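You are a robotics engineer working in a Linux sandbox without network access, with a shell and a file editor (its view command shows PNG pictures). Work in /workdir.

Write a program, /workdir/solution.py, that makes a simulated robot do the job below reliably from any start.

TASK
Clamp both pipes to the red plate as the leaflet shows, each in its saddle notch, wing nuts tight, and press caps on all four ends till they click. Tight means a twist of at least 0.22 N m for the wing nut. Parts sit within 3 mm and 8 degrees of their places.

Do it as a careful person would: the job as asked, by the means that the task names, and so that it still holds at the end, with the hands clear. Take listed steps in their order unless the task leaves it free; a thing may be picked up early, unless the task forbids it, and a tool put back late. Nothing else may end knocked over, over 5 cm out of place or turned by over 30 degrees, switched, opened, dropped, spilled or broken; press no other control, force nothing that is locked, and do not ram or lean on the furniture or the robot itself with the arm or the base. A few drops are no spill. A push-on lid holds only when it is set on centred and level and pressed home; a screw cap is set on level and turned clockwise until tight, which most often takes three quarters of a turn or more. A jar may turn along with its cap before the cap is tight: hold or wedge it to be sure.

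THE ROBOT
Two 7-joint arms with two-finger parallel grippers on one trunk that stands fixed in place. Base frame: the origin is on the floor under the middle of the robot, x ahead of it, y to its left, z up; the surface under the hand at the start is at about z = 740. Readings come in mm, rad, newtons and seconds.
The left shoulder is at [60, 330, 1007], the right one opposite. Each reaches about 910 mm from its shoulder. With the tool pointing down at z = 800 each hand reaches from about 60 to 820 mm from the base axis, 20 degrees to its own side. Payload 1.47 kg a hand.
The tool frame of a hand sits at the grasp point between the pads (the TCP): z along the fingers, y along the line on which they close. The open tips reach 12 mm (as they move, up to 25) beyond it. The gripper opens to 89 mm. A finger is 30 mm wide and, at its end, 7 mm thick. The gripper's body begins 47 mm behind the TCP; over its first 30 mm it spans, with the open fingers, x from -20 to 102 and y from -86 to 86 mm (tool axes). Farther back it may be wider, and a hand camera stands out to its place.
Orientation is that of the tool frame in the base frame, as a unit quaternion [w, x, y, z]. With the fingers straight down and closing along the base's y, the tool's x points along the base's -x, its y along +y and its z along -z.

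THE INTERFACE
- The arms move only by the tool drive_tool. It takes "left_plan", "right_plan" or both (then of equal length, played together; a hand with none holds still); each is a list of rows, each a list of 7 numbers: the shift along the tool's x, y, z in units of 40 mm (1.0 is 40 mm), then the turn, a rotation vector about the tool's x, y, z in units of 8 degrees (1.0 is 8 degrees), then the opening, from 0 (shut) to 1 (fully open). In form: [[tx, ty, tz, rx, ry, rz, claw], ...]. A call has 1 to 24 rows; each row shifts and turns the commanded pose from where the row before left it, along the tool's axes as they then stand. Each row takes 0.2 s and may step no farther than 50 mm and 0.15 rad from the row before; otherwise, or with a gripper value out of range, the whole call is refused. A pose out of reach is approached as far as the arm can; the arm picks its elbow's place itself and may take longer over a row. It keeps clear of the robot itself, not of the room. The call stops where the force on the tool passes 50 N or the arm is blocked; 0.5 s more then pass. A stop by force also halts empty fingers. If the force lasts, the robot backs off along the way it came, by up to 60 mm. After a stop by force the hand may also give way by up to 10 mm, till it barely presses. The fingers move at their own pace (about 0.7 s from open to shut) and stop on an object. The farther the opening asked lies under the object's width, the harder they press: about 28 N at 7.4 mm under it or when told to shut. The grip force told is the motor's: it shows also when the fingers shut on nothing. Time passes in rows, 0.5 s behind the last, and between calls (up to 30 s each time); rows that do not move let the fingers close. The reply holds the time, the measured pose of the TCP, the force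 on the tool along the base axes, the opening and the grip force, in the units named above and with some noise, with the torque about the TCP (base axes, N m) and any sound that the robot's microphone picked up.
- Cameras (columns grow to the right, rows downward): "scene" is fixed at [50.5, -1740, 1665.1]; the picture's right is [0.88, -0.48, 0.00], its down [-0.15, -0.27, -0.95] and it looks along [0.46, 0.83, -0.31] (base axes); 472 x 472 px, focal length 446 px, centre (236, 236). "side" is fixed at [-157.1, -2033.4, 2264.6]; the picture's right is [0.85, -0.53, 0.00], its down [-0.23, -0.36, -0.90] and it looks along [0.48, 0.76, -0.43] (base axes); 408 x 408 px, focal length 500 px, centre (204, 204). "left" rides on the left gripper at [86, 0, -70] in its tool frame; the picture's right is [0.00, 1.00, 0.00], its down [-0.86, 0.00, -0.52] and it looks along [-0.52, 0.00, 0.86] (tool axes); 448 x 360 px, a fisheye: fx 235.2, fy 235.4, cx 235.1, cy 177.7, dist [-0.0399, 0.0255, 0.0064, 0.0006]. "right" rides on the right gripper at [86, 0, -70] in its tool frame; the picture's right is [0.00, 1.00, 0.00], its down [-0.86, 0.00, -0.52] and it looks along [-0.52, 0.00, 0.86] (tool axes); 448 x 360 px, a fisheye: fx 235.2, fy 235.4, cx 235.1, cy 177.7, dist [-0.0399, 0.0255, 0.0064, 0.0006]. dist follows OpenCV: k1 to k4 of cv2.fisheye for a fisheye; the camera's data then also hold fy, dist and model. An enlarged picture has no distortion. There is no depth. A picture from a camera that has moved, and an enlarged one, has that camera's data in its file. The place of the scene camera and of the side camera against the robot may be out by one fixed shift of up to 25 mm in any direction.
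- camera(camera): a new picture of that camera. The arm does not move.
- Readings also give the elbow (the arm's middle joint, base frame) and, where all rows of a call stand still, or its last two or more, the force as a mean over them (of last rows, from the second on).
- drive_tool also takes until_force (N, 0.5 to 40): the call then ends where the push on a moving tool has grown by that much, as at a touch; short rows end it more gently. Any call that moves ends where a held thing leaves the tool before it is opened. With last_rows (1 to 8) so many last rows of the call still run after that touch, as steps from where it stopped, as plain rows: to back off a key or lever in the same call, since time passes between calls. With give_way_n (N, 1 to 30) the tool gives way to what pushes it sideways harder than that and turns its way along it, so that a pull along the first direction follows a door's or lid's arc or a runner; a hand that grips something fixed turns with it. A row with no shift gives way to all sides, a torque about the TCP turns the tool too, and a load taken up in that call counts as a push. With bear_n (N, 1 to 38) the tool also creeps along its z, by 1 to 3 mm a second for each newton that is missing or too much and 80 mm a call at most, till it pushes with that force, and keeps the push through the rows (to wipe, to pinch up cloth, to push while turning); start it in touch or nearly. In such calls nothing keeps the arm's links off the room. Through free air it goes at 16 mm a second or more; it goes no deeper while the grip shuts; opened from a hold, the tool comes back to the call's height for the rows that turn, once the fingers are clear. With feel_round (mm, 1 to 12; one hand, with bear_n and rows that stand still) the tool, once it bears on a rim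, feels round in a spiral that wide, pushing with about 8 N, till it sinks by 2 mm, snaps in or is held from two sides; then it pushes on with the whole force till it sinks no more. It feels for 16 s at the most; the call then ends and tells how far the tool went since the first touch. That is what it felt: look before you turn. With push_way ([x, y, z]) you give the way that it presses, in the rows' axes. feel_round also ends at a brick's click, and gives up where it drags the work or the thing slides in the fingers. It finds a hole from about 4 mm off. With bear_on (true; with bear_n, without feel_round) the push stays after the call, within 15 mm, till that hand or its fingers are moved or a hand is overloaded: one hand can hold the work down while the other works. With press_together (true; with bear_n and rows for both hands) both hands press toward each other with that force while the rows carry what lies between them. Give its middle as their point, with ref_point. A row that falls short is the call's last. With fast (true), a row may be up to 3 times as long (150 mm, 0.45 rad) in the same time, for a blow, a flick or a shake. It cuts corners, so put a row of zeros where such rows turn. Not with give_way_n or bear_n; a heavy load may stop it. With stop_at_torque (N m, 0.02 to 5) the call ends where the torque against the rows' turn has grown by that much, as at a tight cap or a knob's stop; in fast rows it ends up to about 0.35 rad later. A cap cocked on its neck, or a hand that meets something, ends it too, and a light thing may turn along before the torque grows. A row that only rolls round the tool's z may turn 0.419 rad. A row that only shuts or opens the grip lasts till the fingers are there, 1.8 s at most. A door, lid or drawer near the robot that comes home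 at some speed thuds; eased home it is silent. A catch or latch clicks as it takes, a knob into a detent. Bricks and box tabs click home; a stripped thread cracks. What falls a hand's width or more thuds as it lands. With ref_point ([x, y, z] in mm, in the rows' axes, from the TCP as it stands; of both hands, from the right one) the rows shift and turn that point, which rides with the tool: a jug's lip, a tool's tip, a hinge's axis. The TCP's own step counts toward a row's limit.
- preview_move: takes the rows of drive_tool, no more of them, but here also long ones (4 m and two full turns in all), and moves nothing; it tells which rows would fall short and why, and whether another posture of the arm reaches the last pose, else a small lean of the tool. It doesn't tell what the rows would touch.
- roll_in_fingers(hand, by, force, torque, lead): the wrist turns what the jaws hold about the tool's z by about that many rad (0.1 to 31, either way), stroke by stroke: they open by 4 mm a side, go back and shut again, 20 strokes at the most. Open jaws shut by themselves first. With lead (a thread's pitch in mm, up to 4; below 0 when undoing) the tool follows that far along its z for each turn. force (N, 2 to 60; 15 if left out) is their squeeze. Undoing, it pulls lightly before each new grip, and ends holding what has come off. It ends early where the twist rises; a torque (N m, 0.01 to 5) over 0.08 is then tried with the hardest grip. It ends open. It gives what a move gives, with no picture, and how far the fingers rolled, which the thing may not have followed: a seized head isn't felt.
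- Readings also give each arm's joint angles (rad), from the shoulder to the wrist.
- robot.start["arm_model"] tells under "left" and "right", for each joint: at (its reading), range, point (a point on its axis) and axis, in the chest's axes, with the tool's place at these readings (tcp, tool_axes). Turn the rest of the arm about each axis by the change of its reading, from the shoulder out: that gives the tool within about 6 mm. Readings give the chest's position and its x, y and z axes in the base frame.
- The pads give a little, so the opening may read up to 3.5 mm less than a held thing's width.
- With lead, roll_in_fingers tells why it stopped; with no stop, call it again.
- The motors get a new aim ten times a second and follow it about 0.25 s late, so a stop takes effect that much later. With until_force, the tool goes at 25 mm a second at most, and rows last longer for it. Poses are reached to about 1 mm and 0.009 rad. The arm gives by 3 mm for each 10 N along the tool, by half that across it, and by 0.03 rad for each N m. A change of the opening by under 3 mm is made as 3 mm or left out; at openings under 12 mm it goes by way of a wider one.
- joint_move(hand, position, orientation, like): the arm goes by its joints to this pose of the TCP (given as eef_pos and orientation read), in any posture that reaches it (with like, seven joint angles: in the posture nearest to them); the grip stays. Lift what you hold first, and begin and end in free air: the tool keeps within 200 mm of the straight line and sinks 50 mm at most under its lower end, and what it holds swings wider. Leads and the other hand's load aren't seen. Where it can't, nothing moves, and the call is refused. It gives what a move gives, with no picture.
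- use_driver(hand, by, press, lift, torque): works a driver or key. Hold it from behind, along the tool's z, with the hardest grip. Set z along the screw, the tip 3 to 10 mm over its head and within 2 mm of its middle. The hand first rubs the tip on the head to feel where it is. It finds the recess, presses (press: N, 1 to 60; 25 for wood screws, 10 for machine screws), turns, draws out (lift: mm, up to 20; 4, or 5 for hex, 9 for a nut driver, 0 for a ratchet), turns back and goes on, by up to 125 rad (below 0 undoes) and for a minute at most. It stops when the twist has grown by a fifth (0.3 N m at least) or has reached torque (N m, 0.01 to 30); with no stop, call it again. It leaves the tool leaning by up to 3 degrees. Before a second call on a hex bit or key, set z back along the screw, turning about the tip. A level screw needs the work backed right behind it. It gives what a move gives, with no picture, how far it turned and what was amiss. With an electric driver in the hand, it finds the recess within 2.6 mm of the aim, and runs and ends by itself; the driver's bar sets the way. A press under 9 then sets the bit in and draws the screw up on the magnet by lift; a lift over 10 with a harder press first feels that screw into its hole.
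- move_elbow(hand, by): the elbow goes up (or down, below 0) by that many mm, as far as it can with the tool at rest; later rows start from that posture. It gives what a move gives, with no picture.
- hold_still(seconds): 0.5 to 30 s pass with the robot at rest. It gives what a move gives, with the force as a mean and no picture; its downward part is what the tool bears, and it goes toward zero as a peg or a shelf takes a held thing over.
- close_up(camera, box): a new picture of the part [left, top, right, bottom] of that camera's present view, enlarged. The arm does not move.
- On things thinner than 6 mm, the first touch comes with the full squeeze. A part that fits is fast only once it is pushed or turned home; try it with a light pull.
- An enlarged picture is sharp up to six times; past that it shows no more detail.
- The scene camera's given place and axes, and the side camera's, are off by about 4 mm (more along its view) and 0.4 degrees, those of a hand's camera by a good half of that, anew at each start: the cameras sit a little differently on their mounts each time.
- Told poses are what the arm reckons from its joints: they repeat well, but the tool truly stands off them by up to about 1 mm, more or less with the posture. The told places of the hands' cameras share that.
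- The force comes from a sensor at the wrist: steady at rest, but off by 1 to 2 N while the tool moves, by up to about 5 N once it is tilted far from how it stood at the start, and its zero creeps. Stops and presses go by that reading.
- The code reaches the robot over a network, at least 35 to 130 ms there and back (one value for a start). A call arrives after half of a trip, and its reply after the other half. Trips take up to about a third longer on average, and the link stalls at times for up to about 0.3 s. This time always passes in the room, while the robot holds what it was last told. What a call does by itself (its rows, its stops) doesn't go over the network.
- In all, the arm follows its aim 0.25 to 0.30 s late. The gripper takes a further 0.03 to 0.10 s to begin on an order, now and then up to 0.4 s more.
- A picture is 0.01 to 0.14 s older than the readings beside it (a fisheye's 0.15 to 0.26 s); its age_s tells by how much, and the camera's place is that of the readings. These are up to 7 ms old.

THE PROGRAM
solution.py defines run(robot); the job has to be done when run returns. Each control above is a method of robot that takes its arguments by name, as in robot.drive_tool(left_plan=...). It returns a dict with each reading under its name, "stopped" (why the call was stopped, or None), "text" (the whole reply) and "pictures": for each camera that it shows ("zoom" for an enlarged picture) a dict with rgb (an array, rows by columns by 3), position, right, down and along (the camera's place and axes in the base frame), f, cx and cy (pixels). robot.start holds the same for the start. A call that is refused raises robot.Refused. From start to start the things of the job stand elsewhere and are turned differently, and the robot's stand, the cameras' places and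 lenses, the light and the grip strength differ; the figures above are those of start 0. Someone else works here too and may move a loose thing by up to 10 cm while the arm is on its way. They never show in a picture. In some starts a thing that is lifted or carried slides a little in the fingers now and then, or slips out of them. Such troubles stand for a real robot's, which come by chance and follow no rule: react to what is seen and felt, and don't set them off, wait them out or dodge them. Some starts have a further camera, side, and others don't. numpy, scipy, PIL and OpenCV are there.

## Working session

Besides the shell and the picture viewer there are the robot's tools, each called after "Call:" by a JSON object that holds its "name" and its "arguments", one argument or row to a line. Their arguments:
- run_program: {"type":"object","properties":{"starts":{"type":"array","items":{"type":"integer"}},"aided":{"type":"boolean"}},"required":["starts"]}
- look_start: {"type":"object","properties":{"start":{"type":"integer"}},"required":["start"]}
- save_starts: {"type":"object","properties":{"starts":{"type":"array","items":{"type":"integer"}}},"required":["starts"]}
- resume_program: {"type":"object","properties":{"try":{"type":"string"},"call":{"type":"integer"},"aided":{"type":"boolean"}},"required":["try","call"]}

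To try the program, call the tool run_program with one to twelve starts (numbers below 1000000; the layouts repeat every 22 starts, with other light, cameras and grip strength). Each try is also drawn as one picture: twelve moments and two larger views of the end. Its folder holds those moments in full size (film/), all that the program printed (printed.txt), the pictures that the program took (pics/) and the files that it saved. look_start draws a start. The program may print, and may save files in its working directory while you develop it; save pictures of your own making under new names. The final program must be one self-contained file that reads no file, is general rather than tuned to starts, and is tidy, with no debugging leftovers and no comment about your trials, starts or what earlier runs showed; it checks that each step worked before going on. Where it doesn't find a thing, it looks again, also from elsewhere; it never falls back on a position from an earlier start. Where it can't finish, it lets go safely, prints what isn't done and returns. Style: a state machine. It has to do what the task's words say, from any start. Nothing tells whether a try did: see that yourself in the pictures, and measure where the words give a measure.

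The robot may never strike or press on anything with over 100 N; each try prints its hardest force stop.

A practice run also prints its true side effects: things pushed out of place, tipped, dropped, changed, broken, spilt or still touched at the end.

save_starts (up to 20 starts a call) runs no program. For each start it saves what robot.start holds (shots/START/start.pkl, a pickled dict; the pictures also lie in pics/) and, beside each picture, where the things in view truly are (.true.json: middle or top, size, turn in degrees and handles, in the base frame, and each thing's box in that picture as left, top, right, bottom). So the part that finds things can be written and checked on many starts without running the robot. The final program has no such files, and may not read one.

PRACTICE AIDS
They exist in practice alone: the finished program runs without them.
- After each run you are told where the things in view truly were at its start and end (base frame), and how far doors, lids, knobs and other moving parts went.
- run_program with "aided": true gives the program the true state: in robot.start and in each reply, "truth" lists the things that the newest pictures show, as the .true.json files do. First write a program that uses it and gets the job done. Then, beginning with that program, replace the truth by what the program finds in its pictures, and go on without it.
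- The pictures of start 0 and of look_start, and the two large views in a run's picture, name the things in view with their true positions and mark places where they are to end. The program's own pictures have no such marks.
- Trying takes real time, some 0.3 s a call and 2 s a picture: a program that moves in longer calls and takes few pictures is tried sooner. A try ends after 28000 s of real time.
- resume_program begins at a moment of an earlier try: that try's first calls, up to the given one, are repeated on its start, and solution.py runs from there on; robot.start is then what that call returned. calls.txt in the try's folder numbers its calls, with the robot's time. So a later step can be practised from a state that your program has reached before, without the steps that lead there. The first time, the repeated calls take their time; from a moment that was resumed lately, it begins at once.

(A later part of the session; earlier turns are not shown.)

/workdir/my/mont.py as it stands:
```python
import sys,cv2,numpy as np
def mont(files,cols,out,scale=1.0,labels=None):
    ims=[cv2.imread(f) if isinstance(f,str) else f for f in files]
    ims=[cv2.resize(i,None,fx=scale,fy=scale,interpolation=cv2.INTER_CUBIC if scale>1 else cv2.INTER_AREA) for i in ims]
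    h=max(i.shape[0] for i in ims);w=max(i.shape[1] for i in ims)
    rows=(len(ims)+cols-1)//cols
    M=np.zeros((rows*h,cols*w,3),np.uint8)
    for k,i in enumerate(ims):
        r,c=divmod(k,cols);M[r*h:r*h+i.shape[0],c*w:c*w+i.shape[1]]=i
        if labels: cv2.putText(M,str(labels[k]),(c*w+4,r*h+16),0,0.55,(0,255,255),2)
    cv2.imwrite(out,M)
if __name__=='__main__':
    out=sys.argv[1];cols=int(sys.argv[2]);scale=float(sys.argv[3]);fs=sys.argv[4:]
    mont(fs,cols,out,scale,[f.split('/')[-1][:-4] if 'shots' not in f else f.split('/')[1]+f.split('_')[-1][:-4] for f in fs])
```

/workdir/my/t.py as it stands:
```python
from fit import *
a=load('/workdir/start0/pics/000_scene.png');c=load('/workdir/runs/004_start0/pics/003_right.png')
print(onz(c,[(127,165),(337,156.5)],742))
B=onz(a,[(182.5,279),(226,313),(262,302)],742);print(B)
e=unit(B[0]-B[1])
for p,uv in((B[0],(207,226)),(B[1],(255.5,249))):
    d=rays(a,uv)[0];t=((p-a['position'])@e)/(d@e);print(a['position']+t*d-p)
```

```bash
cd /workdir; cat src/b_vision.py src/c_arm.py
```

```text
# ---------------------------------------------------------------- pictures

class View:
    """A picture of a hand camera, with the hand's pose and opening at that moment."""

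    def __init__(self, picture, arm):
        self.arm = arm
        self.opening = arm.opening
        self.rgb = np.asarray(picture['rgb'])
        self.size = np.array(self.rgb.shape[1::-1])
        self.focal = np.array([picture['f'], picture.get('fy', picture['f'])])
        self.centre = np.array([picture['cx'] - 0.3, picture['cy'] - 0.4])
        self.bend = picture['dist'] if picture.get('model') == 'fisheye' else None
        u, _, vt = np.linalg.svd(np.c_[picture['right'], picture['down'], picture['along']])
        told = shift(*picture['position'])
        told[:3, :3] = u @ vt
        self.tool = told @ inv(MOUNT)
        self.layers = {}

    @property
    def pose(self):
        return self.tool @ self.arm.mount

    def pixels(self, points):
        """Where points given in the camera's frame show in the picture."""
        off_axis = np.maximum(np.hypot(points[:, 0], points[:, 1]), 1e-9)
        if self.bend is None:
            radius = off_axis / np.maximum(points[:, 2], 1e-3)
        else:
            angle = np.arctan2(off_axis, points[:, 2])
            radius = angle * np.polyval([*self.bend[::-1], 1], angle ** 2)
        return self.centre + self.focal * points[:, :2] * (radius / off_axis)[:, None]

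    def project(self, points):
        return self.pixels(carry(inv(self.pose), points))

    def shows(self, points, margin=3.0):
        """Which points lie in the picture and are not hidden by the gripper, grown by margin."""
        uv = self.project(points)
        seen = ((uv > 3) & (uv < self.size - 4)).all(axis=1)
        eye = at(self.arm.mount)
        rays = carry(inv(self.tool), points) - eye
        rays[rays == 0] = 1e-9
        for low, high in sight_boxes(self.opening):
            a, b = (low - margin - eye) / rays, (high + margin - eye) / rays
            enter, leave = np.minimum(a, b).max(axis=1), np.maximum(a, b).min(axis=1)
            seen &= (enter > leave) | (enter > 1) | (leave < 0)
        return seen

    def layer(self, colour):
        """How strongly each pixel shows the colour, in units of the table's brightness."""
        if colour not in self.layers:
            red, green, blue = cv2.split(self.balanced())
            strength = {'red': lambda: np.maximum(red - np.maximum(green, blue), 0),
                        'not red': lambda: -self.layer('red'),
                        'green': lambda: np.maximum(green - np.maximum(red, blue), 0),
                        'yellow': lambda: np.maximum(np.minimum(red, green) - blue, 0),
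                        'any': lambda: cv2.merge([red, green, blue]),
                        'steel': lambda: np.minimum(np.minimum(red, green), blue),
                        'light': lambda: np.maximum(np.maximum(red, green), blue),
                        'dark': lambda: -self.layer('light')}
            self.layers[colour] = strength[colour]()
        return self.layers[colour]

    def balanced(self):
        if 'all' not in self.layers:
            self.layers['all'] = cv2.GaussianBlur(self.rgb.astype(np.float32), (0, 0), 0.8) / self.arm.grey
        return self.layers['all']

    def mask(self, colour):
        """How surely each pixel has the colour, from 0 to 1."""
        light = self.layer('light') + 0.05
        if colour == 'steel':
            return ramp(self.layer('steel'), 1.15, 1.4) * ramp(self.layer('steel') / light, 0.65, 0.8)
        if colour == 'dark':
            return ramp(light, 0.75, 0.5)
        low, high = {'red': (0.33, 0.48), 'green': (0.12, 0.25), 'yellow': (0.12, 0.25), 'cap': (0.45, 0.6)}[colour]
        return ramp(self.layer('yellow' if colour == 'cap' else colour) / light, low, high)


def ramp(values, zero, one):
    return np.clip((values - zero) / (one - zero), 0, 1)


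def sample(image, uv):
    return ndimage.map_coordinates(image, [uv[..., 1], uv[..., 0]], order=1, mode='nearest')


def silhouette(view, shape, seen):
    """Points on the shape's outline, in its own frame, and their outward normals in the picture.

    seen is the shape's pose in the camera's frame.
    """
    covered = np.zeros(view.rgb.shape[:2], np.uint8)
    points, normals = [np.zeros((0, 3))], [np.zeros((0, 2))]
    for solid in shape.solids:
        uv = np.clip(view.pixels(carry(seen, solid)), -3000, 3000)
        hull = cv2.convexHull(uv.astype(np.float32), clockwise=False, returnPoints=False)[:, 0]
        cv2.fillConvexPoly(covered, np.round(uv[hull] * 16).astype(np.int32), 1, shift=4)
        for a, b in zip(hull, np.roll(hull, -1)):
            along = uv[b] - uv[a]
            length = norm(along)
            if length > 1:
                count = max(1, int(length / 4))
                share = (np.arange(count)[:, None] + 0.5) / count
                points.append(solid[a] * (1 - share) + solid[b] * share)
                normals.append(np.tile([along[1] / length, -along[0] / length], (count, 1)))
    points, normals = np.vstack(points), np.vstack(normals)
    outside = view.pixels(carry(seen, points)) + 2 * normals
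    keep = ((outside > 3) & (outside < view.size - 4)).all(axis=1) & (sample(covered, outside) == 0)
    return points[keep], normals[keep]


def find_edges(image, uv, normals, reach):
    """For each point, where along its normal the image falls (a colour image: changes) most, and by how much."""
    steps = np.arange(-reach - 2, reach + 2.01, 0.5)
    line = uv[:, None] + steps[:, None] * normals[:, None]
    profiles = np.array([sample(channel, line) for channel in cv2.split(image)])
    falls = profiles[..., :-6] - profiles[..., 6:]
    fall = falls[0] if len(falls) == 1 else np.abs(falls).mean(axis=0)
    best = fall[:, 1:-1].argmax(axis=1) + 1
    before, peak, after = (fall[np.arange(len(uv)), best + k] for k in (-1, 0, 1))
    fine = np.clip(0.5 * (before - after) / np.minimum(before - 2 * peak + after, -1e-9), -1, 1)
    return steps[best + 3] + 0.5 * fine, peak


def align(sightings, placing, slack, reaches):
    """Find the parameters x that lay the outlines of shapes on the edges in pictures.

    sightings lists (view, shape), and placing(x) gives each shape's pose in its camera's frame.
    x starts at 0 and is held there within about slack; reaches are the mm searched in each round.
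    Returns x and the share of the visible outline that lies on an edge.
    """
    slack = np.asarray(slack, float)
    x = np.zeros(len(slack))

    def match(reach):
        found = []
        for (view, shape), seen in zip(sightings, placing(x)):
            points, normals = silhouette(view, shape, seen)
            if shape.colour == 'dark':
                keep = points[:, 2] > shape.corners[:, 2].max() - 27
            else:
                keep = view.shows(carry(view.pose @ seen, points), 0.7)
            points, normals = points[keep], normals[keep]
            uv = view.pixels(carry(seen, points))
            grain = carry(seen, points)[:, 2] / view.focal[0]
            span = max(1.5, reach / np.median(grain)) if keep.any() else 1.5
            offsets, contrast = find_edges(view.layer(shape.colour), uv, normals, min(span, 60))
            found.append((points, normals, uv + offsets[:, None] * normals, grain, contrast > 0.05))
        return found

    def misses(values, found):
        return np.concatenate([(((view.pixels(carry(seen, points)) - edges) * normals).sum(axis=1) * grain)
                               for (view, _), seen, (points, normals, edges, grain, _)
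                               in zip(sightings, placing(values), found)])

    for reach in reaches:
        found = match(reach)
        clear = np.concatenate([entry[4] for entry in found])
        if clear.sum() < 12:
            return x, 0.0
        spread = max(0.25, reach / 4)
        weight = np.sqrt(40 * len(sightings) / clear.sum()) / spread

        def cost(scaled):
            miss = misses(scaled * slack, found)[clear] / spread
            return np.r_[np.sign(miss) * np.sqrt(np.log1p(miss ** 2)) * weight * spread, scaled]

        x = least_squares(cost, x / slack, diff_step=None, max_nfev=12).x * slack
    found = match(1.5)
    clear = np.concatenate([entry[4] for entry in found])
    return x, float(np.mean(clear & (np.abs(misses(x, found)) < 0.6))) if len(clear) > 12 else 0.0


def fit(shapes, views, guess, slack, reaches=(6, 3, 1.5, 1), axes=np.eye(4)):
    """The pose near guess at which shapes match the views, and how well they do (0 to 1).

    slack is the doubt in its shift and turn along the given axes.
    """
    sightings = list(itertools.product(views, shapes))
    cameras = [inv(view.pose) for view, _ in sightings]
    local = inv(axes) @ guess

    def placing(x):
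        pose = axes @ nudge(local, x)
        return [camera @ pose for camera in cameras]

    x, support = align(sightings, placing, slack, reaches)
    return axes @ nudge(local, x), support


class Plan:
    """A view redrawn as a map of one level, seen from above; rows run along x, columns along y."""

    def __init__(self, view, level, low, high, cell):
        self.view, self.level, self.low, self.cell = view, level, np.asarray(low, float), cell
        xs, ys = np.meshgrid(np.arange(low[0], high[0], cell), np.arange(low[1], high[1], cell), indexing='ij')
        self.points = np.stack([xs, ys, np.full(xs.shape, level)], axis=-1)
        flat = self.points.reshape(-1, 3)
        self.uv = view.project(flat).reshape(*xs.shape, 2).astype(np.float32)
        sight = at(view.pose) - flat
        steep = np.hypot(sight[:, 0], sight[:, 1]) < 1.45 * sight[:, 2]
        self.valid = (view.shows(flat) & steep).reshape(xs.shape)

    def redraw(self, image):
        return cv2.remap(image, self.uv, None, cv2.INTER_LINEAR)

    def mask(self, colour):
        return self.redraw(self.view.mask(colour)) * self.valid

    def largest(self, mask):
        """The points of the mask's largest patch."""
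        labels, count = ndimage.label(mask)
        return self.points[labels == 1 + np.bincount(labels.ravel(), minlength=2)[1:].argmax()]


def recognise(view, colour, near, radius, shapes, rest, yaws):
    """Lay the shapes, resting in the pose rest turned by each yaw, over the colour around near.

    rest has its true height. Returns the best score (1 is a perfect match) and its pose.
    """
    cell, level = 1.0, corners(shapes, rest)[:, 2].mean()
    half = int(np.abs(corners(shapes, rest) - (0, 0, level)).max() * 1.3 + 8)
    plan = Plan(view, level, near[:2] - radius - half, near[:2] + radius + half, cell)
    mask, eye = plan.mask(colour).astype(np.float32), at(view.pose) - (*near[:2], 0)
    best = (-1.0, None)
    for yaw in yaws:
        inside = np.zeros((2 * half + 1,) * 2, np.uint8)
        for solid in (solid for shape in shapes for solid in shape.solids):
            sight = carry(turn(z=yaw) @ rest, solid) - eye
            flat = (eye + sight * (level - eye[2]) / sight[:, 2:])[:, 1::-1] / cell + half
            cv2.fillConvexPoly(inside, cv2.convexHull(np.round(flat * 16).astype(np.int32)), 1, shift=4)
        around = cv2.dilate(inside, np.ones((7, 7), np.uint8)) - inside
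        score = cv2.matchTemplate(mask, (inside / inside.sum() - around / around.sum()).astype(np.float32), cv2.TM_CCORR)
        row, column = np.unravel_index(score.argmax(), score.shape)
        if score.max() > best[0]:
            best = (float(score.max()), shift(*plan.points[row + half, column + half, :2]) @ turn(z=yaw) @ rest)
    return best


# ---------------------------------------------------------------- an arm

class Arm:
    """One arm with its gripper and camera; aim is the pose that it was last sent to."""

    def __init__(self, robot, name):
        self.robot, self.name = robot, name
        self.side = 1 if name == 'left' else -1
        self.shoulder = np.array([60.0, self.side * 330.0])
        self.reply = robot.start
        self.aim = self.measured()
        self.claw = 1.0
        self.mount = MOUNT
        self.grey = np.full(3, 110, np.float32)
        self.lens = View(robot.start['pictures'][name], self)
        self.plate = None
        self.parked = False

    def reading(self, what):
        return np.asarray(self.reply[f'{self.name}_{what}'], float)

    @property
    def opening(self):
        return float(self.reading('width'))

    @property
    def table(self):
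        return at(self.plate)[2] - PLATE_HEIGHT

    def measured(self):
        pose = shift(*self.reading('eef_pos'))
        pose[:3, :3] = Rotation.from_quat(np.roll(self.reading('orientation'), -1)).as_matrix()
        return pose

    def posture(self, pose):
        """The tool's lean (a level rotation vector) and its yaw, unwrapped round the wrist's middle."""
        axis = np.cross([0, 0, -1], pose[:3, 2])
        lean = axis / max(norm(axis), 1e-9) * np.arccos(np.clip(-pose[2, 2], -1, 1))
        middle = self.easy_yaw(carry(pose, (0, 0, -250)))
        return lean, middle + wrap(heading(turn(*-lean) @ pose) - middle)

    def easy_yaw(self, point):
        """The yaw at which the wrist is in the middle of its travel."""
        x, y = point[:2] - self.shoulder
        return np.pi + np.arctan2(y, x)

    def twist(self, pose):
        return self.posture(pose)[1] - self.easy_yaw(carry(pose, (0, 0, -250)))

    def path(self, goals, step):
        """Poses from the aim through the goals, each within one row of the one before."""
        poses = [self.aim]
        for goal in goals:
            a, b = (np.r_[at(pose), np.hstack(self.posture(pose))] for pose in (poses[-1], goal))
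            count = int(max(norm((b - a)[:3]) / step, (norm((b - a)[3:6]) + abs(b - a)[6]) / 0.14)) + 1
            poses += [shift(*q[:3]) @ turn(*q[3:6]) @ turn(z=q[6]) @ DOWN for q in np.linspace(a, b, count + 1)[1:]]
        return poses

    def rows(self, poses):
        steps = [inv(a) @ b for a, b in zip(poses, poses[1:])]
        return [[*map(float, at(step) / 40), *map(float, rotvec(step) / (8 * DEG)), self.claw] for step in steps]

    def follow(self, poses, **options):
        """Drive along poses that begin at the aim. Returns whether it got through without a stop."""
        self.parked = False
        for first in range(0, len(poses) - 1, 24):
            part = poses[first:first + 25]
            self.reply = self.robot.drive_tool(**{f'{self.name}_plan': self.rows(part)}, **options)
            self.aim = part[-1]
            if self.reply['stopped']:
                self.aim = self.measured()
                return False
        return True

    def move(self, *goals, step=45.0, opening=None):
        """Go through free air."""
        if opening is not None:
            self.claw = min(1.0, opening / FULL_OPENING)
        if not self.follow(self.path(goals, step) + [goals[-1]] * 2):
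            raise Trouble(f'the {self.name} arm was stopped: {self.reply["stopped"]}')
        distance, angle = gap(self.aim, self.measured())
        if distance > 4 or angle > 2 * DEG:
            self.aim = self.measured()
            raise Trouble(f'the {self.name} arm fell short by {distance:.0f} mm and {angle / DEG:.0f} degrees')

    def reaches(self, *goals):
        """Whether the arm could go through the goals from where it stands."""
        poses = self.path(goals, 45.0)
        poses = [poses[k] for k in np.unique(np.linspace(0, len(poses) - 1, 25).astype(int))]
        reply = self.robot.preview_move(**{f'{self.name}_plan': self.rows(poses)})
        return reply

    def feel(self, way, force, step=2.0):
        """Move by way until the push grows by force. Returns the part of the way that is left."""
        start, way = self.aim, np.asarray(way, float)
        if self.follow(self.path([shift(*way) @ start], step), until_force=force):
            return 0.0
        gone = (at(self.aim) - at(start)) @ way / norm(way)
        self.aim = shift(*(way * gone / norm(way))) @ start
        return norm(way) - gone

    def grip(self, opening):
        """Drive the fingers to the opening, or until they hold something; returns the opening read."""
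        self.claw = min(1.0, opening / FULL_OPENING)
        self.follow([self.aim] * 2)
        return self.opening

    def rest(self, seconds=0.5):
        self.reply = self.robot.hold_still(seconds=seconds)

    def park(self):
        """Go out of the other arm's way, into a posture from which the whole table is reached."""
        if not self.parked:
            home = upright((380, self.side * 430, 1000), np.pi)
            self.reply = self.robot.joint_move(hand=self.name, position=at(home).tolist(), orientation=[0, 1, 0, 0],
                                               like=[0, -0.34, 0, 2.35, 0, 1.14, 0])
            self.aim, self.parked = self.measured(), True

    def look(self):
        return self.noted(self.robot.camera(camera=self.name)['pictures'][self.name])

    def zoom(self, points, margin=8.0):
        """An enlarged picture of the points and so many mm around them."""
        seen = carry(inv(self.aim @ self.mount), points)
        uv = self.lens.pixels(seen)
        half = max(np.ptp(uv, axis=0).max() / 2 + margin * self.lens.focal[0] / norm(seen.mean(axis=0)), 38)
        middle = np.clip((uv.min(axis=0) + uv.max(axis=0)) / 2, 0, self.lens.size)
        box = np.r_[np.maximum(middle - half, 0), np.minimum(middle + half, self.lens.size)]
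        return self.noted(self.robot.close_up(camera=self.name, box=[int(v) for v in box])['pictures']['zoom'])

    def noted(self, picture):
        """A picture tells the tool's pose finely, so the aim is drawn toward it."""
        view = View(picture, self)
        self.aim = nudge(self.aim, 0.5 * np.r_[at(view.tool) - at(self.aim), rotvec(view.tool @ inv(self.aim))])
        return view
```

```bash
cd /workdir; cat src/d_kinds.py src/e_job.py src/dev.py src/off.py; cat my/mk.sh
```

```text
# ---------------------------------------------------------------- the kinds of parts

def over_plate(plate, point, margin=0.0):
    return bool((np.abs(carry(inv(plate), point)[:2]) < np.array([87.6, 135.1]) + margin).all())


def patches(plan, mask, areas):
    """The middles of the mask's patches whose area lies in the range areas."""
    labels, count = ndimage.label(mask > 0.5)
    sizes = np.bincount(labels.ravel(), minlength=count + 1) * plan.cell ** 2
    return [plan.points[labels == k].mean(axis=0) for k in range(1, count + 1) if areas[0] < sizes[k] < areas[1]]


def along_sight(view, point, level):
    """Where the view's line of sight through the point meets the level."""
    eye = at(view.pose)
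    return eye + (point - eye) * (level - eye[2]) / (point[2] - eye[2])


class Kind:
    """What a kind of part looks like, how it comes to rest and where it can be gripped."""

    name = ''
    shapes = []
    colour = ''
    areas = (0, 0)
    rests = [(np.eye(4), np.pi)]    # poses on a level surface, each with the turn after which it looks the same
    least_score = 0.6

    def __init__(self):
        self.cloud = wireframe([solid for shape in self.shapes for solid in shape.solids])

    def ground(self, view, point):
        """The point of the plate or the table on which a thing seen at the point would lie."""
        plate, table = view.arm.plate, view.arm.table
        level = at(plate)[2] if over_plate(plate, along_sight(view, point, at(plate)[2] + 8)) else table
        return along_sight(view, point, level + 8) - (0, 0, 8)

    def spot(self, plan):
        """Rough poses of such parts in the plan, each with a score."""
        found = []
        for middle in patches(plan, plan.mask(self.colour), self.areas):
            ground = self.ground(plan.view, middle)
            found.append(max((recognise(plan.view, self.colour, ground, 14, self.shapes, raised(rest, ground[2]),
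                                        np.arange(0, period, 10 * DEG)) for rest, period in self.rests),
                             key=lambda entry: entry[0]))
        return [(score, pose) for score, pose in found if score > self.least_score]


class Saddle(Kind):
    colour = 'green'
    areas = (1000, 6000)

    def __init__(self, name, notches_up):
        self.name, self.notches_up = name, notches_up
        self.shapes = [saddle_shape().moved(np.eye(4) if notches_up else shift(z=SADDLE_HEIGHT) @ turn(y=np.pi))]
        super().__init__()

    def stripes(self, view, pose):
        """How unevenly the top is lit along its length: notches show as stripes."""
        along = np.linspace(-28, 28, 57)
        lines = [carry(pose, np.c_[np.full(57, x), along, np.full(57, 12.0)]) for x in (-8, 8)]
        light = np.mean([sample(view.layer('light'), view.project(line)) for line in lines], axis=0)
        return np.std(light - np.polyval(np.polyfit(along, light, 2), along)) / light.mean()

    def spot(self, plan):
        return [(score, pose) for score, pose in super().spot(plan)
                if (self.stripes(plan.view, pose) > 0.03) == self.notches_up]


class Nut(Kind):
    name = 'wing nut'
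    shapes = [nut_shape()]
    colour = 'yellow'
    areas = (100, 1000)
    rests = [(shift(z=7.8) @ turn(y=93 * DEG) @ shift(z=-10), 2 * np.pi), (np.eye(4), np.pi)]
    least_score = 0.45


class Cap(Kind):
    name = 'cap'
    shapes = [Shape('yellow', [carry(ALONG_X, rod(10.5, -10, 10))])]
    colour = 'cap'
    areas = (250, 1000)
    rests = [(shift(z=17), np.pi)]


class Cover(Kind):
    name = 'cover plate'
    shapes = [Shape('any', [slab(15, 34.3, 0, COVER_HEIGHT)])]

    def spot(self, plan):
        """Steel may look like the table, so a cover is found by its dark hole and its straight edges."""
        view = plan.view
        light = np.log(plan.redraw(view.layer('light')) + 0.02)
        hole = cv2.GaussianBlur(light, (0, 0), 7 / plan.cell) - cv2.GaussianBlur(light, (0, 0), 2 / plan.cell)
        peaks = (hole == ndimage.maximum_filter(hole, 9)) & (hole > 0.15) & plan.valid
        coloured = np.maximum.reduce([view.mask(colour) for colour in ('red', 'green', 'yellow')])
        found = []
        for point in plan.points[peaks]:
            wood = sample(view.mask('yellow'), view.project(point + ring(24))).mean() > 0.15
            top = along_sight(view, point, view.arm.table + 18 if wood else self.ground(view, point)[2] + COVER_HEIGHT)
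            rim = view.project(top + ring(10))
            shade = sample(view.layer('light'), np.r_[view.project([top]), rim])
            if sample(coloured, rim).mean() < 0.15 and shade[0] < 0.8 * shade[1:].min():
                poses = [shift(*top) @ turn(z=yaw) @ shift(z=-COVER_HEIGHT) for yaw in np.arange(0, 180, 3) * DEG]
                found.append(max(((self.edged(view, pose), pose) for pose in poses), key=lambda entry: entry[0]))
        return [(score, pose) for score, pose in found if score > self.least_score]

    def edged(self, view, pose):
        """How clearly the picture changes across the edges of a cover in that pose."""
        points = [(x, y, COVER_HEIGHT) for x in (-15, 15) for y in np.linspace(-30, 30, 11)]
        points += [(x, y, COVER_HEIGHT) for y in (-34.3, 34.3) for x in np.linspace(-11, 11, 4)]
        outward = np.array(points) * (np.abs(points) >= (15, 34, np.inf)) / (15, 34.3, 1)
        shades = np.array([[sample(channel, view.project(carry(pose, points + outward * offset)))
                            for channel in cv2.split(view.balanced())] for offset in (-3, -1, 1, 3)])
        return float(np.minimum(np.abs(shades[1:] - shades[0]).mean(axis=1).max(axis=0) / 0.25, 1).mean())


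class Pipe(Kind):
    def __init__(self, name, half_span, depth, bend):
        self.name, self.half_span, self.depth = name, half_span, depth
        self.shapes = pipe_shapes(half_span, depth, bend)
        super().__init__()

    def spot(self, plan):
        """A pipe is a pair of brass hexagons, the right way apart, with a shiny leg behind each."""
        view = plan.view
        brass = [along_sight(view, point, view.arm.table + 13) for point in patches(plan, plan.mask('yellow'), (100, 900))]
        found = []
        for a, b in itertools.permutations(brass, 2):
            if abs(norm(b - a) - 2 * self.half_span) < 7:
                pose = (shift(*(a + b)[:2] / 2, view.arm.table + 11) @ turn(z=np.arctan2(*(b - a)[1::-1]) - np.pi / 2)
                        @ turn(y=3 / self.depth))
                found.append((min(self.shiny(view, pose, side) for side in (-1, 1)), pose))
        return [(score, pose) for score, pose in found if score > self.least_score]

    def shiny(self, view, pose, side):
        """The share of a leg that shows brighter than what lies beside it."""
        across = np.arange(-16, 17, 2.0)
        points = carry(pose, [(x, side * self.half_span + y, 0) for x in np.linspace(15, 100, 10) for y in across])
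        shade = sample(view.layer('steel'), view.project(points)).reshape(10, -1)
        seen = view.shows(points).reshape(10, -1).all(axis=1)
        shines = shade[:, 3:-3].max(axis=1) > 1.25 * np.maximum(shade[:, 0], shade[:, -1])
        return shines[seen].sum() / max(seen.sum(), 4)


LOWER, UPPER = Saddle('lower saddle', True), Saddle('upper saddle', False)
INNER, OUTER = Pipe('inner pipe', 65, 140, 30), Pipe('outer pipe', 105, 180.6, 48)
COVER, NUT, CAP = Cover(), Nut(), Cap()
KINDS = (LOWER, UPPER, INNER, OUTER, COVER, NUT, CAP)


TABLE_TINT = (0.9, 1.0, 1.06)


def find_plate(arm, view):
    """A rough pose of the plate from the red patch in the view; its size tells its height."""
    level = 766.0
    for _ in range(2):
        plan = Plan(view, level, (350, -350), (850, 350), 2.0)
        patch = plan.largest(plan.mask('red') > 0.5)[:, :2].astype(np.float32)
        if len(patch) < 5000:
            return None
        middle, sides, angle = cv2.minAreaRect(patch)
        scale = 270.2 / max(sides)
        eye = at(view.pose)
        centre = eye + (np.r_[middle, level] - eye) * scale
        level = centre[2]
    if abs(min(sides) * scale - 177) > 10:
        return None
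    return shift(*centre) @ turn(z=(angle * DEG + np.pi / 4) % (np.pi / 2) - np.pi / 4)


def calibrate(arm):
    """Find the plate and the camera's true seat on the hand, from pictures of the plate and the fingers."""
    arm.move(upright((560, arm.side * 40, 1040), np.pi), opening=FULL_OPENING)
    view = arm.look()
    plan = Plan(view, 740, (400, -300), (700, 300), 4.0)
    arm.grey = np.float32(np.median(plan.redraw(view.rgb)[plan.valid & (plan.mask('red') < 0.1)], axis=0) / TABLE_TINT)
    view.layers.clear()
    plate = find_plate(arm, view)
    if plate is None:
        raise Trouble('the plate was not found')
    views = []
    for x, y, yaw in ((-20, 0, 180 + arm.side * 90), (-10, 0, 180), (-30, 0, 180 - arm.side * 90), (-20, 0, 180 - arm.side * 170)):
        arm.move(upright(carry(plate, (x, y, 175)), yaw * DEG))
        views.append(arm.zoom(corners(PLATE, plate)))
    plate, _ = fit(PLATE, views[:1], plate, (10, 10, 10, 1e-6, 1e-6, 0.05), (12, 6, 3))
    arm.move(upright(carry(plate, (-60, arm.side * 330, 175)), np.pi))
    sightings = list(itertools.product(views, PLATE))
    for opening in (60, 25):
        arm.grip(opening)
        arm.rest()
        fingers = finger_shape(arm.opening)
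        sightings.append((arm.zoom(carry(arm.aim, fingers.corners[fingers.corners[:, 2] > -5]), 12), fingers))

    def unpack(x):
        return MOUNT @ shift(*x[:3]) @ turn(*x[3:6]), nudge(plate, np.r_[x[6:9], 0, 0, x[9]])

    def placing(x):
        mount, pose = unpack(x)
        return [inv(mount) if shape.colour == 'dark' else inv(view.tool @ mount) @ pose for view, shape in sightings]

    x, support = align(sightings, placing, (4, 4, 6, 0.01, 0.01, 0.01, 10, 10, 10, 0.03), (8, 5, 3, 2, 1.2, 1))
    print(arm.name, 'calibrated', x[:3].round(2), (x[3:6] / DEG).round(2), at(unpack(x)[1]).round(2), round(heading(plate) / DEG, 2), round(support, 2))
    if support < 0.45:
        raise Trouble('the pictures of the plate and the fingers do not agree')
    arm.mount, arm.plate = unpack(x)


# ================================================================ DEV ONLY
import pickle, time
np.set_printoptions(precision=2, suppress=True, linewidth=170)
TILES = []
_align = align
def tile(view, items, label=''):
    im = np.ascontiguousarray(view.rgb[:, :, ::-1])
    for shape, seen in items:
        p, n = silhouette(view, shape, seen)
        ok = view.shows(carry(view.pose @ seen, p), 0.7) if shape.colour != 'dark' else np.ones(len(p), bool)
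        for q, o in zip(view.pixels(carry(seen, p)), ok):
            cv2.circle(im, tuple(np.round(q * 4).astype(int)), 3, (255, 0, 255) if o else (255, 128, 0), -1, cv2.LINE_AA, 2)
    cv2.putText(im, f'{len(TILES)} {label}', (3, 15), 0, 0.5, (0, 255, 255), 1)
    TILES.append(im)
def align(sightings, placing, slack, reaches):
    x, s = _align(sightings, placing, slack, reaches)
    by = {}
    for (v, sh), seen in zip(sightings, placing(x)):
        by.setdefault(id(v), (v, []))[1].append((sh, seen))
    for v, items in by.values():
        tile(v, items, f'{s:.2f}')
    return x, s
def flush(cols=5, per=20, s=0.8):
    for k in range(0, len(TILES), per):
        ims = [cv2.resize(i, None, fx=s, fy=s, interpolation=cv2.INTER_AREA) for i in TILES[k:k + per]]
        w = int(449 * s) + 1
        M = np.zeros((((len(ims) + cols - 1) // cols) * w, cols * w, 3), np.uint8)
        for j, i in enumerate(ims):
            r, c = divmod(j, cols); i = i[:w, :w]; M[r * w:r * w + i.shape[0], c * w:c * w + i.shape[1]] = i
        cv2.imwrite(f'tiles{k // per:02d}.png', M)
class Counter:
    def __init__(s, robot): s.robot = robot; s.n = 0; s.start = robot.start; s.Refused = robot.Refused
    def __getattr__(s, k):
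        f = getattr(s.robot, k)
        def g(**kw):
            s.n += 1; r = f(**kw); s.last = r; return r
        return g
def snap(robot, cam, point, half, label=''):
    c = robot.start['pictures'][cam]; d = np.asarray(point) - c['position']
    u = c['cx'] + c['f'] * (d @ c['right']) / (d @ c['along']); v = c['cy'] + c['f'] * (d @ c['down']) / (d @ c['along'])
    a = max(25, half * c['f'] / norm(d))
    im = robot.close_up(camera=cam, box=[int(max(0, u - a)), int(max(0, v - a)), int(u + a), int(v + a)])['pictures']['zoom']['rgb'][:, :, ::-1].copy()
    cv2.putText(im, f'{len(TILES)} {label}', (3, 15), 0, 0.5, (0, 255, 255), 1); TILES.append(im)
def ft(arm, label=''):
    arm.rest(0.6); r = arm.reply
    print(label, 'F', np.array(r.get(arm.name + '_mean force', r[arm.name + '_contact_force'])), 'T', np.array(r[arm.name + '_ft_torque']).round(3).tolist(), 'w', arm.opening, 'g', r[arm.name + '_grasp_force'], 'p', at(arm.measured()))
def show(T): return f'{at(T)} rv {rotvec(T) / DEG}'
def loadcal(robot, path):
    d = pickle.load(open(path, 'rb')); arms = []
    for h in ('left', 'right'):
        a = Arm(robot, h); a.mount, a.plate, a.grey = d[h]['mount'], d[h]['plate'], d[h]['grey']; a.claw = min(1, a.opening / FULL_OPENING); arms.append(a)
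    return arms
def savecal(arms, path='cal.pkl'):
    pickle.dump({a.name: dict(mount=a.mount, plate=a.plate, grey=a.grey) for a in arms}, open(path, 'wb'))
def overhead(arm, p, yaw, h=160, back=20):
    T = upright((p[0], p[1], arm.table + h - 70), yaw) @ shift(-86 - back, 0, 0); arm.move(T); return T
ON_TABLE = (8, 8, 1.0, 1e-6, 1e-6, 0.2)
def best_yaw(arm, T):
    return min((T, T @ turn(z=np.pi)), key=lambda t: abs(arm.twist(t)))
import glob,json,sys,os
sys.path.insert(0,'/workdir/my')
from mont import mont
for f in sorted(glob.glob('/workdir/src/[a-z]_*.py'))+['/workdir/src/dev.py']: exec(compile(open(f).read(),f,'exec'))
def load(path):
    c=json.load(open(path[:-4]+'.json'));c={k:(np.array(v) if isinstance(v,list) else v) for k,v in c.items()}
    c['rgb']=cv2.imread(path)[:,:,::-1].copy();return c
class Fake:
    opening=88.9;mount=MOUNT;grey=np.full(3,110,np.float32);plate=None
    def __init__(s,**k): s.__dict__.update(k)
    @property
    def table(s): return at(s.plate)[2]-PLATE_HEIGHT
COL={'lower saddle':(255,0,0),'upper saddle':(255,255,0),'inner pipe':(255,0,255),'outer pipe':(255,0,255),'cover plate':(0,0,255),'wing nut':(0,255,0),'cap':(255,255,255)}
def spots(v,s=1.0,kinds=None,log=None):
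    plan=Plan(v,v.arm.table+10,(230,-720),(860,720),1.5)
    im=cv2.resize(v.rgb[:,:,::-1],None,fx=s,fy=s,interpolation=cv2.INTER_CUBIC)
    for k in kinds or KINDS:
        for sc,T in k.spot(plan):
            for sh in k.shapes:
                p,n=silhouette(v,sh,inv(v.pose)@T)
                for q in v.project(carry(T,p)): cv2.circle(im,tuple(np.round(q*s).astype(int)),1,COL[k.name],-1)
            q=v.project([at(T)])[0]*s
            cv2.putText(im,f'{sc*100:.0f}'+(f'/{k.stripes(v,T)*1000:.0f}' if hasattr(k,'stripes') else ''),(int(q[0])-8,int(q[1])+25),0,.35,COL[k.name],1)
    return im
#!/bin/bash
# usage: mk.sh [experiment.py]  (no argument: the final program)
cd /workdir/src
if [ -z "$1" ]; then cat [a-z]_*.py > ../solution.py; else cat [a-z]_*.py dev.py "$1" > ../solution.py; fi
python3 -c "import ast;ast.parse(open('/workdir/solution.py').read())"
```

```bash
cd /workdir; cat src/x2.py src/x3.py src/t.py; cat my/mont.py; sed -n 1,80p my/lib.py; ls runs/010_start0 runs/010_start0/pics | head -80; ls shots shots/0 start0/pics
```

```text
def run(robot):
    robot = Counter(robot)
    try:
        L, R = Arm(robot, 'left'), Arm(robot, 'right')
        R.park(); L.park()
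        calibrate(L); L.park(); calibrate(R); savecal([L, R]); print('calls', robot.n)
        arm = R
        # --- nut
        near = np.array([430, 40.])
        arm.grip(88.9); overhead(arm, near, np.pi, 190)
        v = arm.look()
        rest = shift(z=arm.table + 8.0) @ turn(y=np.pi / 2 + 4 * DEG) @ shift(z=-10)
        sc, T = recognise(v, 'yellow', near, 25, NUT, rest @ shift(z=0), np.arange(0, 360, 10) * DEG); print('nut', sc, show(T))
        v1 = arm.zoom(corners(NUT, T)); T, s = fit(NUT, [v1], T, ON_TABLE); print(s, show(T))
        def grip_of(T):
            a = T[:3, 2]; c = carry(T, (0, 0, 15.1))
            return upright((c[0], c[1], arm.table + 1.5 + tip_reach(38)), np.arctan2(a[1], a[0]) + np.pi) @ shift(5, 0, 0)
        G = grip_of(T); print('twist', arm.twist(G) / DEG)
        arm.move(raised(G, 90) @ shift(-86, 0, 0), opening=52); v2 = arm.zoom(corners(NUT, T))
        arm.move(raised(G, 40)); v3 = arm.zoom(corners(NUT, T))
        T, s = fit(NUT, [v2, v3], T, (3, 3, 3, .1, .1, .1), (3, 1.5, 1, 1)); print(s, show(T), 'z', at(T)[2] - arm.table, 'axis', T[:3, 2], 'wing', T[:3, 1])
        G = grip_of(T); arm.move(raised(G, 25)); print('left', arm.feel((0, 0, -25), 6, 4))
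        print('w', arm.grip(28)); ft(arm, 'gripped'); held = inv(arm.aim) @ T
        arm.move(raised(G, 110)); ft(arm, 'lifted')
        v = arm.zoom(corners(NUT, arm.aim @ held)); T, s = fit(NUT, [v], v.tool @ held, (3, 1, 3, .03, .2, .03), (3, 1.5, 1, 1), v.tool)
        print('held', show(held), '->', show(inv(v.tool) @ T), s); held = inv(v.tool) @ T
        spot = carry(arm.plate, (-57, -20, 0))
        for lean in (75,):
          for b in (60, 45, 30, 0):
            W = turn(z=b * DEG) @ turn(y=-lean * DEG) @ upright((0, 0, 0), np.pi)
            pts = corners(NUT, W @ held); W = shift(*(spot - np.r_[at(W @ held)[:2], pts[:, 2].min()])) @ W
            r = arm.reaches(raised(W, 90), W); print(lean, b, r['text'][:300])
        b = 30
        W = turn(z=b * DEG) @ turn(y=-lean * DEG) @ upright((0, 0, 0), np.pi)
        pts = corners(NUT, W @ held); W = shift(*(spot - np.r_[at(W @ held)[:2], pts[:, 2].min()])) @ W
        arm.move(raised(W, 90)); print(arm.reply['right_joint angles']); snap(robot, 'scene', spot + (-100, -60, 80), 300)
        arm.move(raised(W, 15)); v = arm.zoom(corners(NUT, arm.aim @ held)); T, s = fit(NUT, [v], v.tool @ held, (3, 1, 3, .03, .2, .03), (3, 1.5, 1, 1), v.tool); print(show(inv(v.tool) @ T), s)
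        print('left', arm.feel((0, 0, -18), 4, 1)); ft(arm, 'down'); snap(robot, 'scene', spot + (-60, -30, 40), 180); snap(robot, 'side', spot + (-100, -60, 80), 300)
        arm.grip(52); arm.rest(); tile(arm.zoom([spot], 30), [], 'released')
        arm.move(raised(W, 90)); tile(arm.zoom([spot], 30), [], 'up')
        overhead(arm, spot, np.pi, 200); tile(arm.zoom([spot], 30), [], 'top'); print('calls', robot.n)
        # --- pipe
        A, B = np.array([570.4, -329.2]), np.array([632, -213.6]); d = B - A
        P = shift(*(A + B) / 2, arm.table + 11.5) @ turn(z=np.arctan2(d[1], d[0]) - np.pi / 2)
        overhead(arm, carry(P, (70, 0, 0)), heading(P) + np.pi, 260); v = arm.zoom(corners(INNER, P))
        P, s = fit(INNER[:1], [v], P, ON_TABLE); print('pipe', s, show(P)); tile(v, [(sh, inv(v.pose) @ P) for sh in INNER])
        for name, G in (('leg', P @ shift(90, 65, 0)), ('bar', P @ shift(140, 0, 0) @ turn(z=np.pi / 2))):
            G = best_yaw(arm, upright((*at(G)[:2], arm.table + 2 + tip_reach(16)), heading(G)))
            arm.move(raised(G, 110), raised(G, 30), opening=36); ft(arm, 'free'); print(arm.feel((0, 0, -30), 6, 4)); print(arm.grip(0)); ft(arm, 'grip')
            for h in (5, 15, 40):
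                arm.move(raised(G, h), step=5); ft(arm, f'{name} {h}')
            snap(robot, 'scene', carry(P, (70, 0, 30)), 130); tile(arm.look(), [], name); arm.rest(5); ft(arm)
            print(arm.feel((0, 0, -40), 8, 3)); arm.grip(36); arm.move(raised(G, 110))
    finally:
        flush()
def run(robot):
    robot = Counter(robot)
    try:
        L, R = loadcal(robot, '/workdir/runs/011_start0/cal.pkl')
        R.park(); L.park()
        out = {}
        # the left camera looks at the right hand from the side
        R.move(upright((450, -130, 1000), np.pi), opening=40)
        L.move(upright((450, 330, 1060), np.pi / 2 * 3)); 
        W = shift(450, 190, 1040) @ turn(x=-50 * DEG) @ upright((0, 0, 0), np.pi / 2) 
        print(L.reaches(W)['text'])
        try:
            L.move(upright((450, 330, 1060), np.pi / 2), W)
        except Trouble as e: print(e)
        tile(L.look(), [], 'l')
        for yaw in (180, 90):
            R.move(upright((450, -130, 1000), yaw * DEG))
            v = L.zoom(carry(R.aim, block((-100, 100), (0,), (-280, 30))), 10)
            tile(v, [(Shape('dark', [block(*b.T)]), inv(v.pose) @ R.aim) for b in np.r_[gripper_boxes(40), CAMERA_BOX]]); tile(v, [])
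            v.arm = None; out[yaw] = (v.rgb, v.tool @ L.mount, v.focal, v.centre, R.aim)
        pickle.dump(out, open('side.pkl', 'wb'))
        L.move(upright((450, 330, 1060), np.pi)); R.parked = L.parked = False; R.park(); L.park()
        arm = L
        A, B = np.array([546, 172.]), np.array([586, 378.8]); d = B - A
        P = shift(*(A + B) / 2, arm.table + 11) @ turn(z=np.arctan2(d[1], d[0]) - np.pi / 2) @ turn(y=.95 * DEG)
        overhead(arm, carry(P, (130, 0, 0)), heading(P) + np.pi, 300); v = arm.zoom(corners(OUTER, P))
        P, s = fit(OUTER[:1], [v], P, ON_TABLE); print('pipe', s, show(P)); tile(v, [(sh, inv(v.pose) @ P) for sh in OUTER])
        for name, G in (('leg', P @ shift(105, 105, 0)), ('bar', P @ shift(180.6, 33, 0) @ turn(z=np.pi / 2))):
            G = best_yaw(arm, upright((*at(G)[:2], arm.table + 2 + 25), heading(G)))
            arm.move(raised(G, 110), raised(G, 40), opening=30); v = arm.look(); tile(v, [(sh, inv(v.pose) @ P) for sh in OUTER]); ft(arm, 'free'); print(arm.feel((0, 0, -40), 6, 4))
            for w in (0, 12):
                print(arm.grip(w)); ft(arm, 'grip')
                arm.move(raised(G, 40), step=10); ft(arm, name); arm.rest(3)
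                snap(robot, 'scene', carry(P, (70, 0, 30)), 170); v = arm.look(); tile(v, [(sh, inv(v.pose) @ raised(P, 40)) for sh in OUTER])
                print(arm.feel((0, 0, -40), 8, 3)); arm.grip(30)
            arm.move(raised(G, 110))
    finally:
        flush()
exec(open('off.py').read())
ims=[]
for s in (1,19):
    d=pickle.load(open(f'/workdir/runs/010_start{s}/cal.pkl','rb'))
    for h in d:
        a=Fake(mount=d[h]['mount'],plate=d[h]['plate'],grey=np.float32(d[h]['grey']/TABLE_TINT))
        for p in d[h]['views']:
            t=time.time();ims.append(spots(View(p,a))[:270]);print(round(time.time()-t,2),end=' ')
mont(ims,4,'/workdir/my/a.png')
import sys,cv2,numpy as np
def mont(files,cols,out,scale=1.0,labels=None):
    ims=[cv2.imread(f) if isinstance(f,str) else f for f in files]
    ims=[cv2.resize(i,None,fx=scale,fy=scale,interpolation=cv2.INTER_CUBIC if scale>1 else cv2.INTER_AREA) for i in ims]
    h=max(i.shape[0] for i in ims);w=max(i.shape[1] for i in ims)
    rows=(len(ims)+cols-1)//cols
    M=np.zeros((rows*h,cols*w,3),np.uint8)
    for k,i in enumerate(ims):
        r,c=divmod(k,cols);M[r*h:r*h+i.shape[0],c*w:c*w+i.shape[1]]=i
        if labels: cv2.putText(M,str(labels[k]),(c*w+4,r*h+16),0,0.55,(0,255,255),2)
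    cv2.imwrite(out,M)
if __name__=='__main__':
    out=sys.argv[1];cols=int(sys.argv[2]);scale=float(sys.argv[3]);fs=sys.argv[4:]
    mont(fs,cols,out,scale,[f.split('/')[-1][:-4] if 'shots' not in f else f.split('/')[1]+f.split('_')[-1][:-4] for f in fs])
import numpy as np, json, cv2, pickle
from scipy.spatial.transform import Rotation as Rot
np.set_printoptions(precision=2,suppress=True,linewidth=160)
def unit(v):
    v=np.asarray(v,float); return v/np.linalg.norm(v)
def Rz(a): return Rot.from_rotvec([0,0,a]).as_matrix()
def Ry(a): return Rot.from_rotvec([0,a,0]).as_matrix()
def Rx(a): return Rot.from_rotvec([a,0,0]).as_matrix()
DOWN=np.diag([-1.,1.,-1.])
D=np.radians
def down(yaw=0,pitch=0): return Rz(yaw)@Ry(-pitch)@DOWN   # pitch>0: fingers lean forward
def project(cam,P):
    P=np.atleast_2d(P)-np.asarray(cam['position'])
    x,y,z=P@np.asarray(cam['right']),P@np.asarray(cam['down']),P@np.asarray(cam['along'])
    if cam.get('model')=='fisheye':
        r=np.hypot(x,y)+1e-12; t=np.arctan2(r,z); k=cam['dist']
        td=t*(1+k[0]*t**2+k[1]*t**4+k[2]*t**6+k[3]*t**8)
        return np.c_[cam['cx']+cam['f']*td*x/r,cam['cy']+cam['fy']*td*y/r]
    return np.c_[cam['cx']+cam['f']*x/z,cam['cy']+cam['f']*y/z]
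def rays(cam,uv):
    uv=np.atleast_2d(np.asarray(uv,float))
    x=(uv[:,0]-cam['cx'])/cam['f'];y=(uv[:,1]-cam['cy'])/cam.get('fy',cam['f'])
    if cam.get('model')=='fisheye':
        td=np.hypot(x,y)+1e-12;t=td.copy();k=cam['dist']
        for _ in range(12): t=td/(1+k[0]*t**2+k[1]*t**4+k[2]*t**6+k[3]*t**8)
        d=np.c_[np.sin(t)*x/td,np.sin(t)*y/td,np.cos(t)]
    else:
        d=np.c_[x,y,np.ones_like(x)]; d/=np.linalg.norm(d,axis=1)[:,None]
    return d@np.array([cam['right'],cam['down'],cam['along']])
def onz(cam,uv,z):
    d=rays(cam,uv);c=np.asarray(cam['position']);return c+d*((z-c[2])/d[:,2])[:,None]
def tri(obs):
    A=np.zeros((3,3));b=np.zeros(3)
    for cam,uv in obs:
        d=rays(cam,uv)[0];M=np.eye(3)-np.outer(d,d);A+=M;b+=M@np.asarray(cam['position'])
    return np.linalg.solve(A,b)
class Bot:
    def __init__(s,robot):
        s.r=robot;s.s=robot.start;s.claw={h:min(1,robot.start[h+'_width']/88.9) for h in('left','right')};s.n=0
    def pose(s,h):
        q=s.s[h+'_orientation'];return np.array(s.s[h+'_eef_pos'],float),Rot.from_quat([q[1],q[2],q[3],q[0]]).as_matrix()
    def rows(s,h,way,step=45,turn=0.14):
        p,R=s.pose(h);out=[]
        for (p1,R1) in way:
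            p1=np.asarray(p1,float);rv=Rot.from_matrix(R.T@R1).as_rotvec()
            n=max(1,int(np.ceil(max(np.linalg.norm(p1-p)/step,np.linalg.norm(rv)/turn))))
            dR=Rot.from_rotvec(rv/n).as_matrix();dp=(p1-p)/n
            for i in range(n):
                out.append(list(R.T@dp/40)+list(rv/n/D(8))+[s.claw[h]]);R=R@dR
            p=p1
        return [[float(x) for x in r] for r in out]
    def drive(s,h,rows,**k):
        for i in range(0,len(rows),24):
            s.s=s.r.drive_tool(**{h+'_plan':rows[i:i+24]},**k)
            if s.s['stopped']: print('STOP',s.s['stopped']);break
        return s.s
    def go(s,h,p,R=None,w=None,step=45,**k):
        if R is None:R=s.pose(h)[1]
        if w is not None:s.claw[h]=w/88.9
        r=s.drive(h,s.rows(h,[(p,R)],step),**k)
        q,Q=s.pose(h)
        print(h,'go',np.asarray(p,float),'err',q-p,'rot',np.degrees(Rot.from_matrix(Q@R.T).as_rotvec()),'F',s.s[h+'_contact_force'],'w',s.s[h+'_width'])
        return r
    def grip(s,h,w):
        s.claw[h]=w/88.9;r=s.drive(h,[[0,0,0,0,0,0,s.claw[h]]]);print(h,'grip',w,r[h+'_width'],r[h+'_grasp_force'],r[h+'_contact_force']);return r
    def cam(s,h):
        return s.r.camera(camera=h)['pictures'][h]
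    def zoom(s,h,cam,P,mm):
        uv=project(cam,P)[0];d=np.linalg.norm(np.asarray(P)-cam['position']);a=cam['f']*mm/d/2
        H,W=cam['rgb'].shape[:2]
        box=[max(0,uv[0]-a),max(0,uv[1]-a),min(W,uv[0]+a),min(H,uv[1]+a)]
        return s.r.close_up(camera=h,box=[int(round(b)) for b in box])['pictures']['zoom']
    def view(s,h,P,R,dist=170,up=0.2):
        # camera sees P `up` rad above its axis
        c=np.array([86,0,-70.]);a=np.arctan2(0.52,0.86)-up;d=np.array([-np.sin(a),0,np.cos(a)])
        s.go(h,np.asarray(P)-R@(c+d*dist),R);return s.cam(h)
class Chain:
    def __init__(s,start,h):
        m=start['arm_model'][h];s.at=np.array(m['at']);s.rng=np.array(m['range']);o=np.array(start['chest position'])
        s.pt=np.array(m['point'])+o;s.ax=np.array([unit(a) for a in m['axis']]);s.tcp=np.array(m['tcp'])+o;s.R=np.array(m['tool_axes']).T
runs/010_start0:
cal.pkl
calls.txt
film
film.png
pics
printed.txt
solution.py
tiles00.png

runs/010_start0/pics:
000_left.json
000_left.png
000_right.json
000_right.png
000_scene.json
000_scene.png
000_side.json
000_side.png
005_right.json
005_right.png
007_zoom.json
007_zoom.png
010_zoom.json
010_zoom.png
013_zoom.json
013_zoom.png
015_zoom.json
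015_zoom.png
020_zoom.json
020_zoom.png
023_zoom.json
023_zoom.png
027_right.json
027_right.png
029_right.json
029_right.png
032_right.json
032_right.png
034_right.json
034_right.png
038_left.json
038_left.png
040_zoom.json
040_zoom.png
043_zoom.json
043_zoom.png
046_zoom.json
046_zoom.png
048_zoom.json
048_zoom.png
053_zoom.json
053_zoom.png
056_zoom.json
056_zoom.png
060_left.json
060_left.png
062_left.json
062_left.png
065_left.json
065_left.png
067_left.json
067_left.png
shots:
0
1
10
11
12
13
14
15
16
17
18
19
2
3
4
5
6
7
8
9

shots/0:
pics
start.pkl

start0/pics:
000_left.json
000_left.png
000_right.json
000_right.png
000_scene.json
000_scene.png
000_side.json
000_side.png
```

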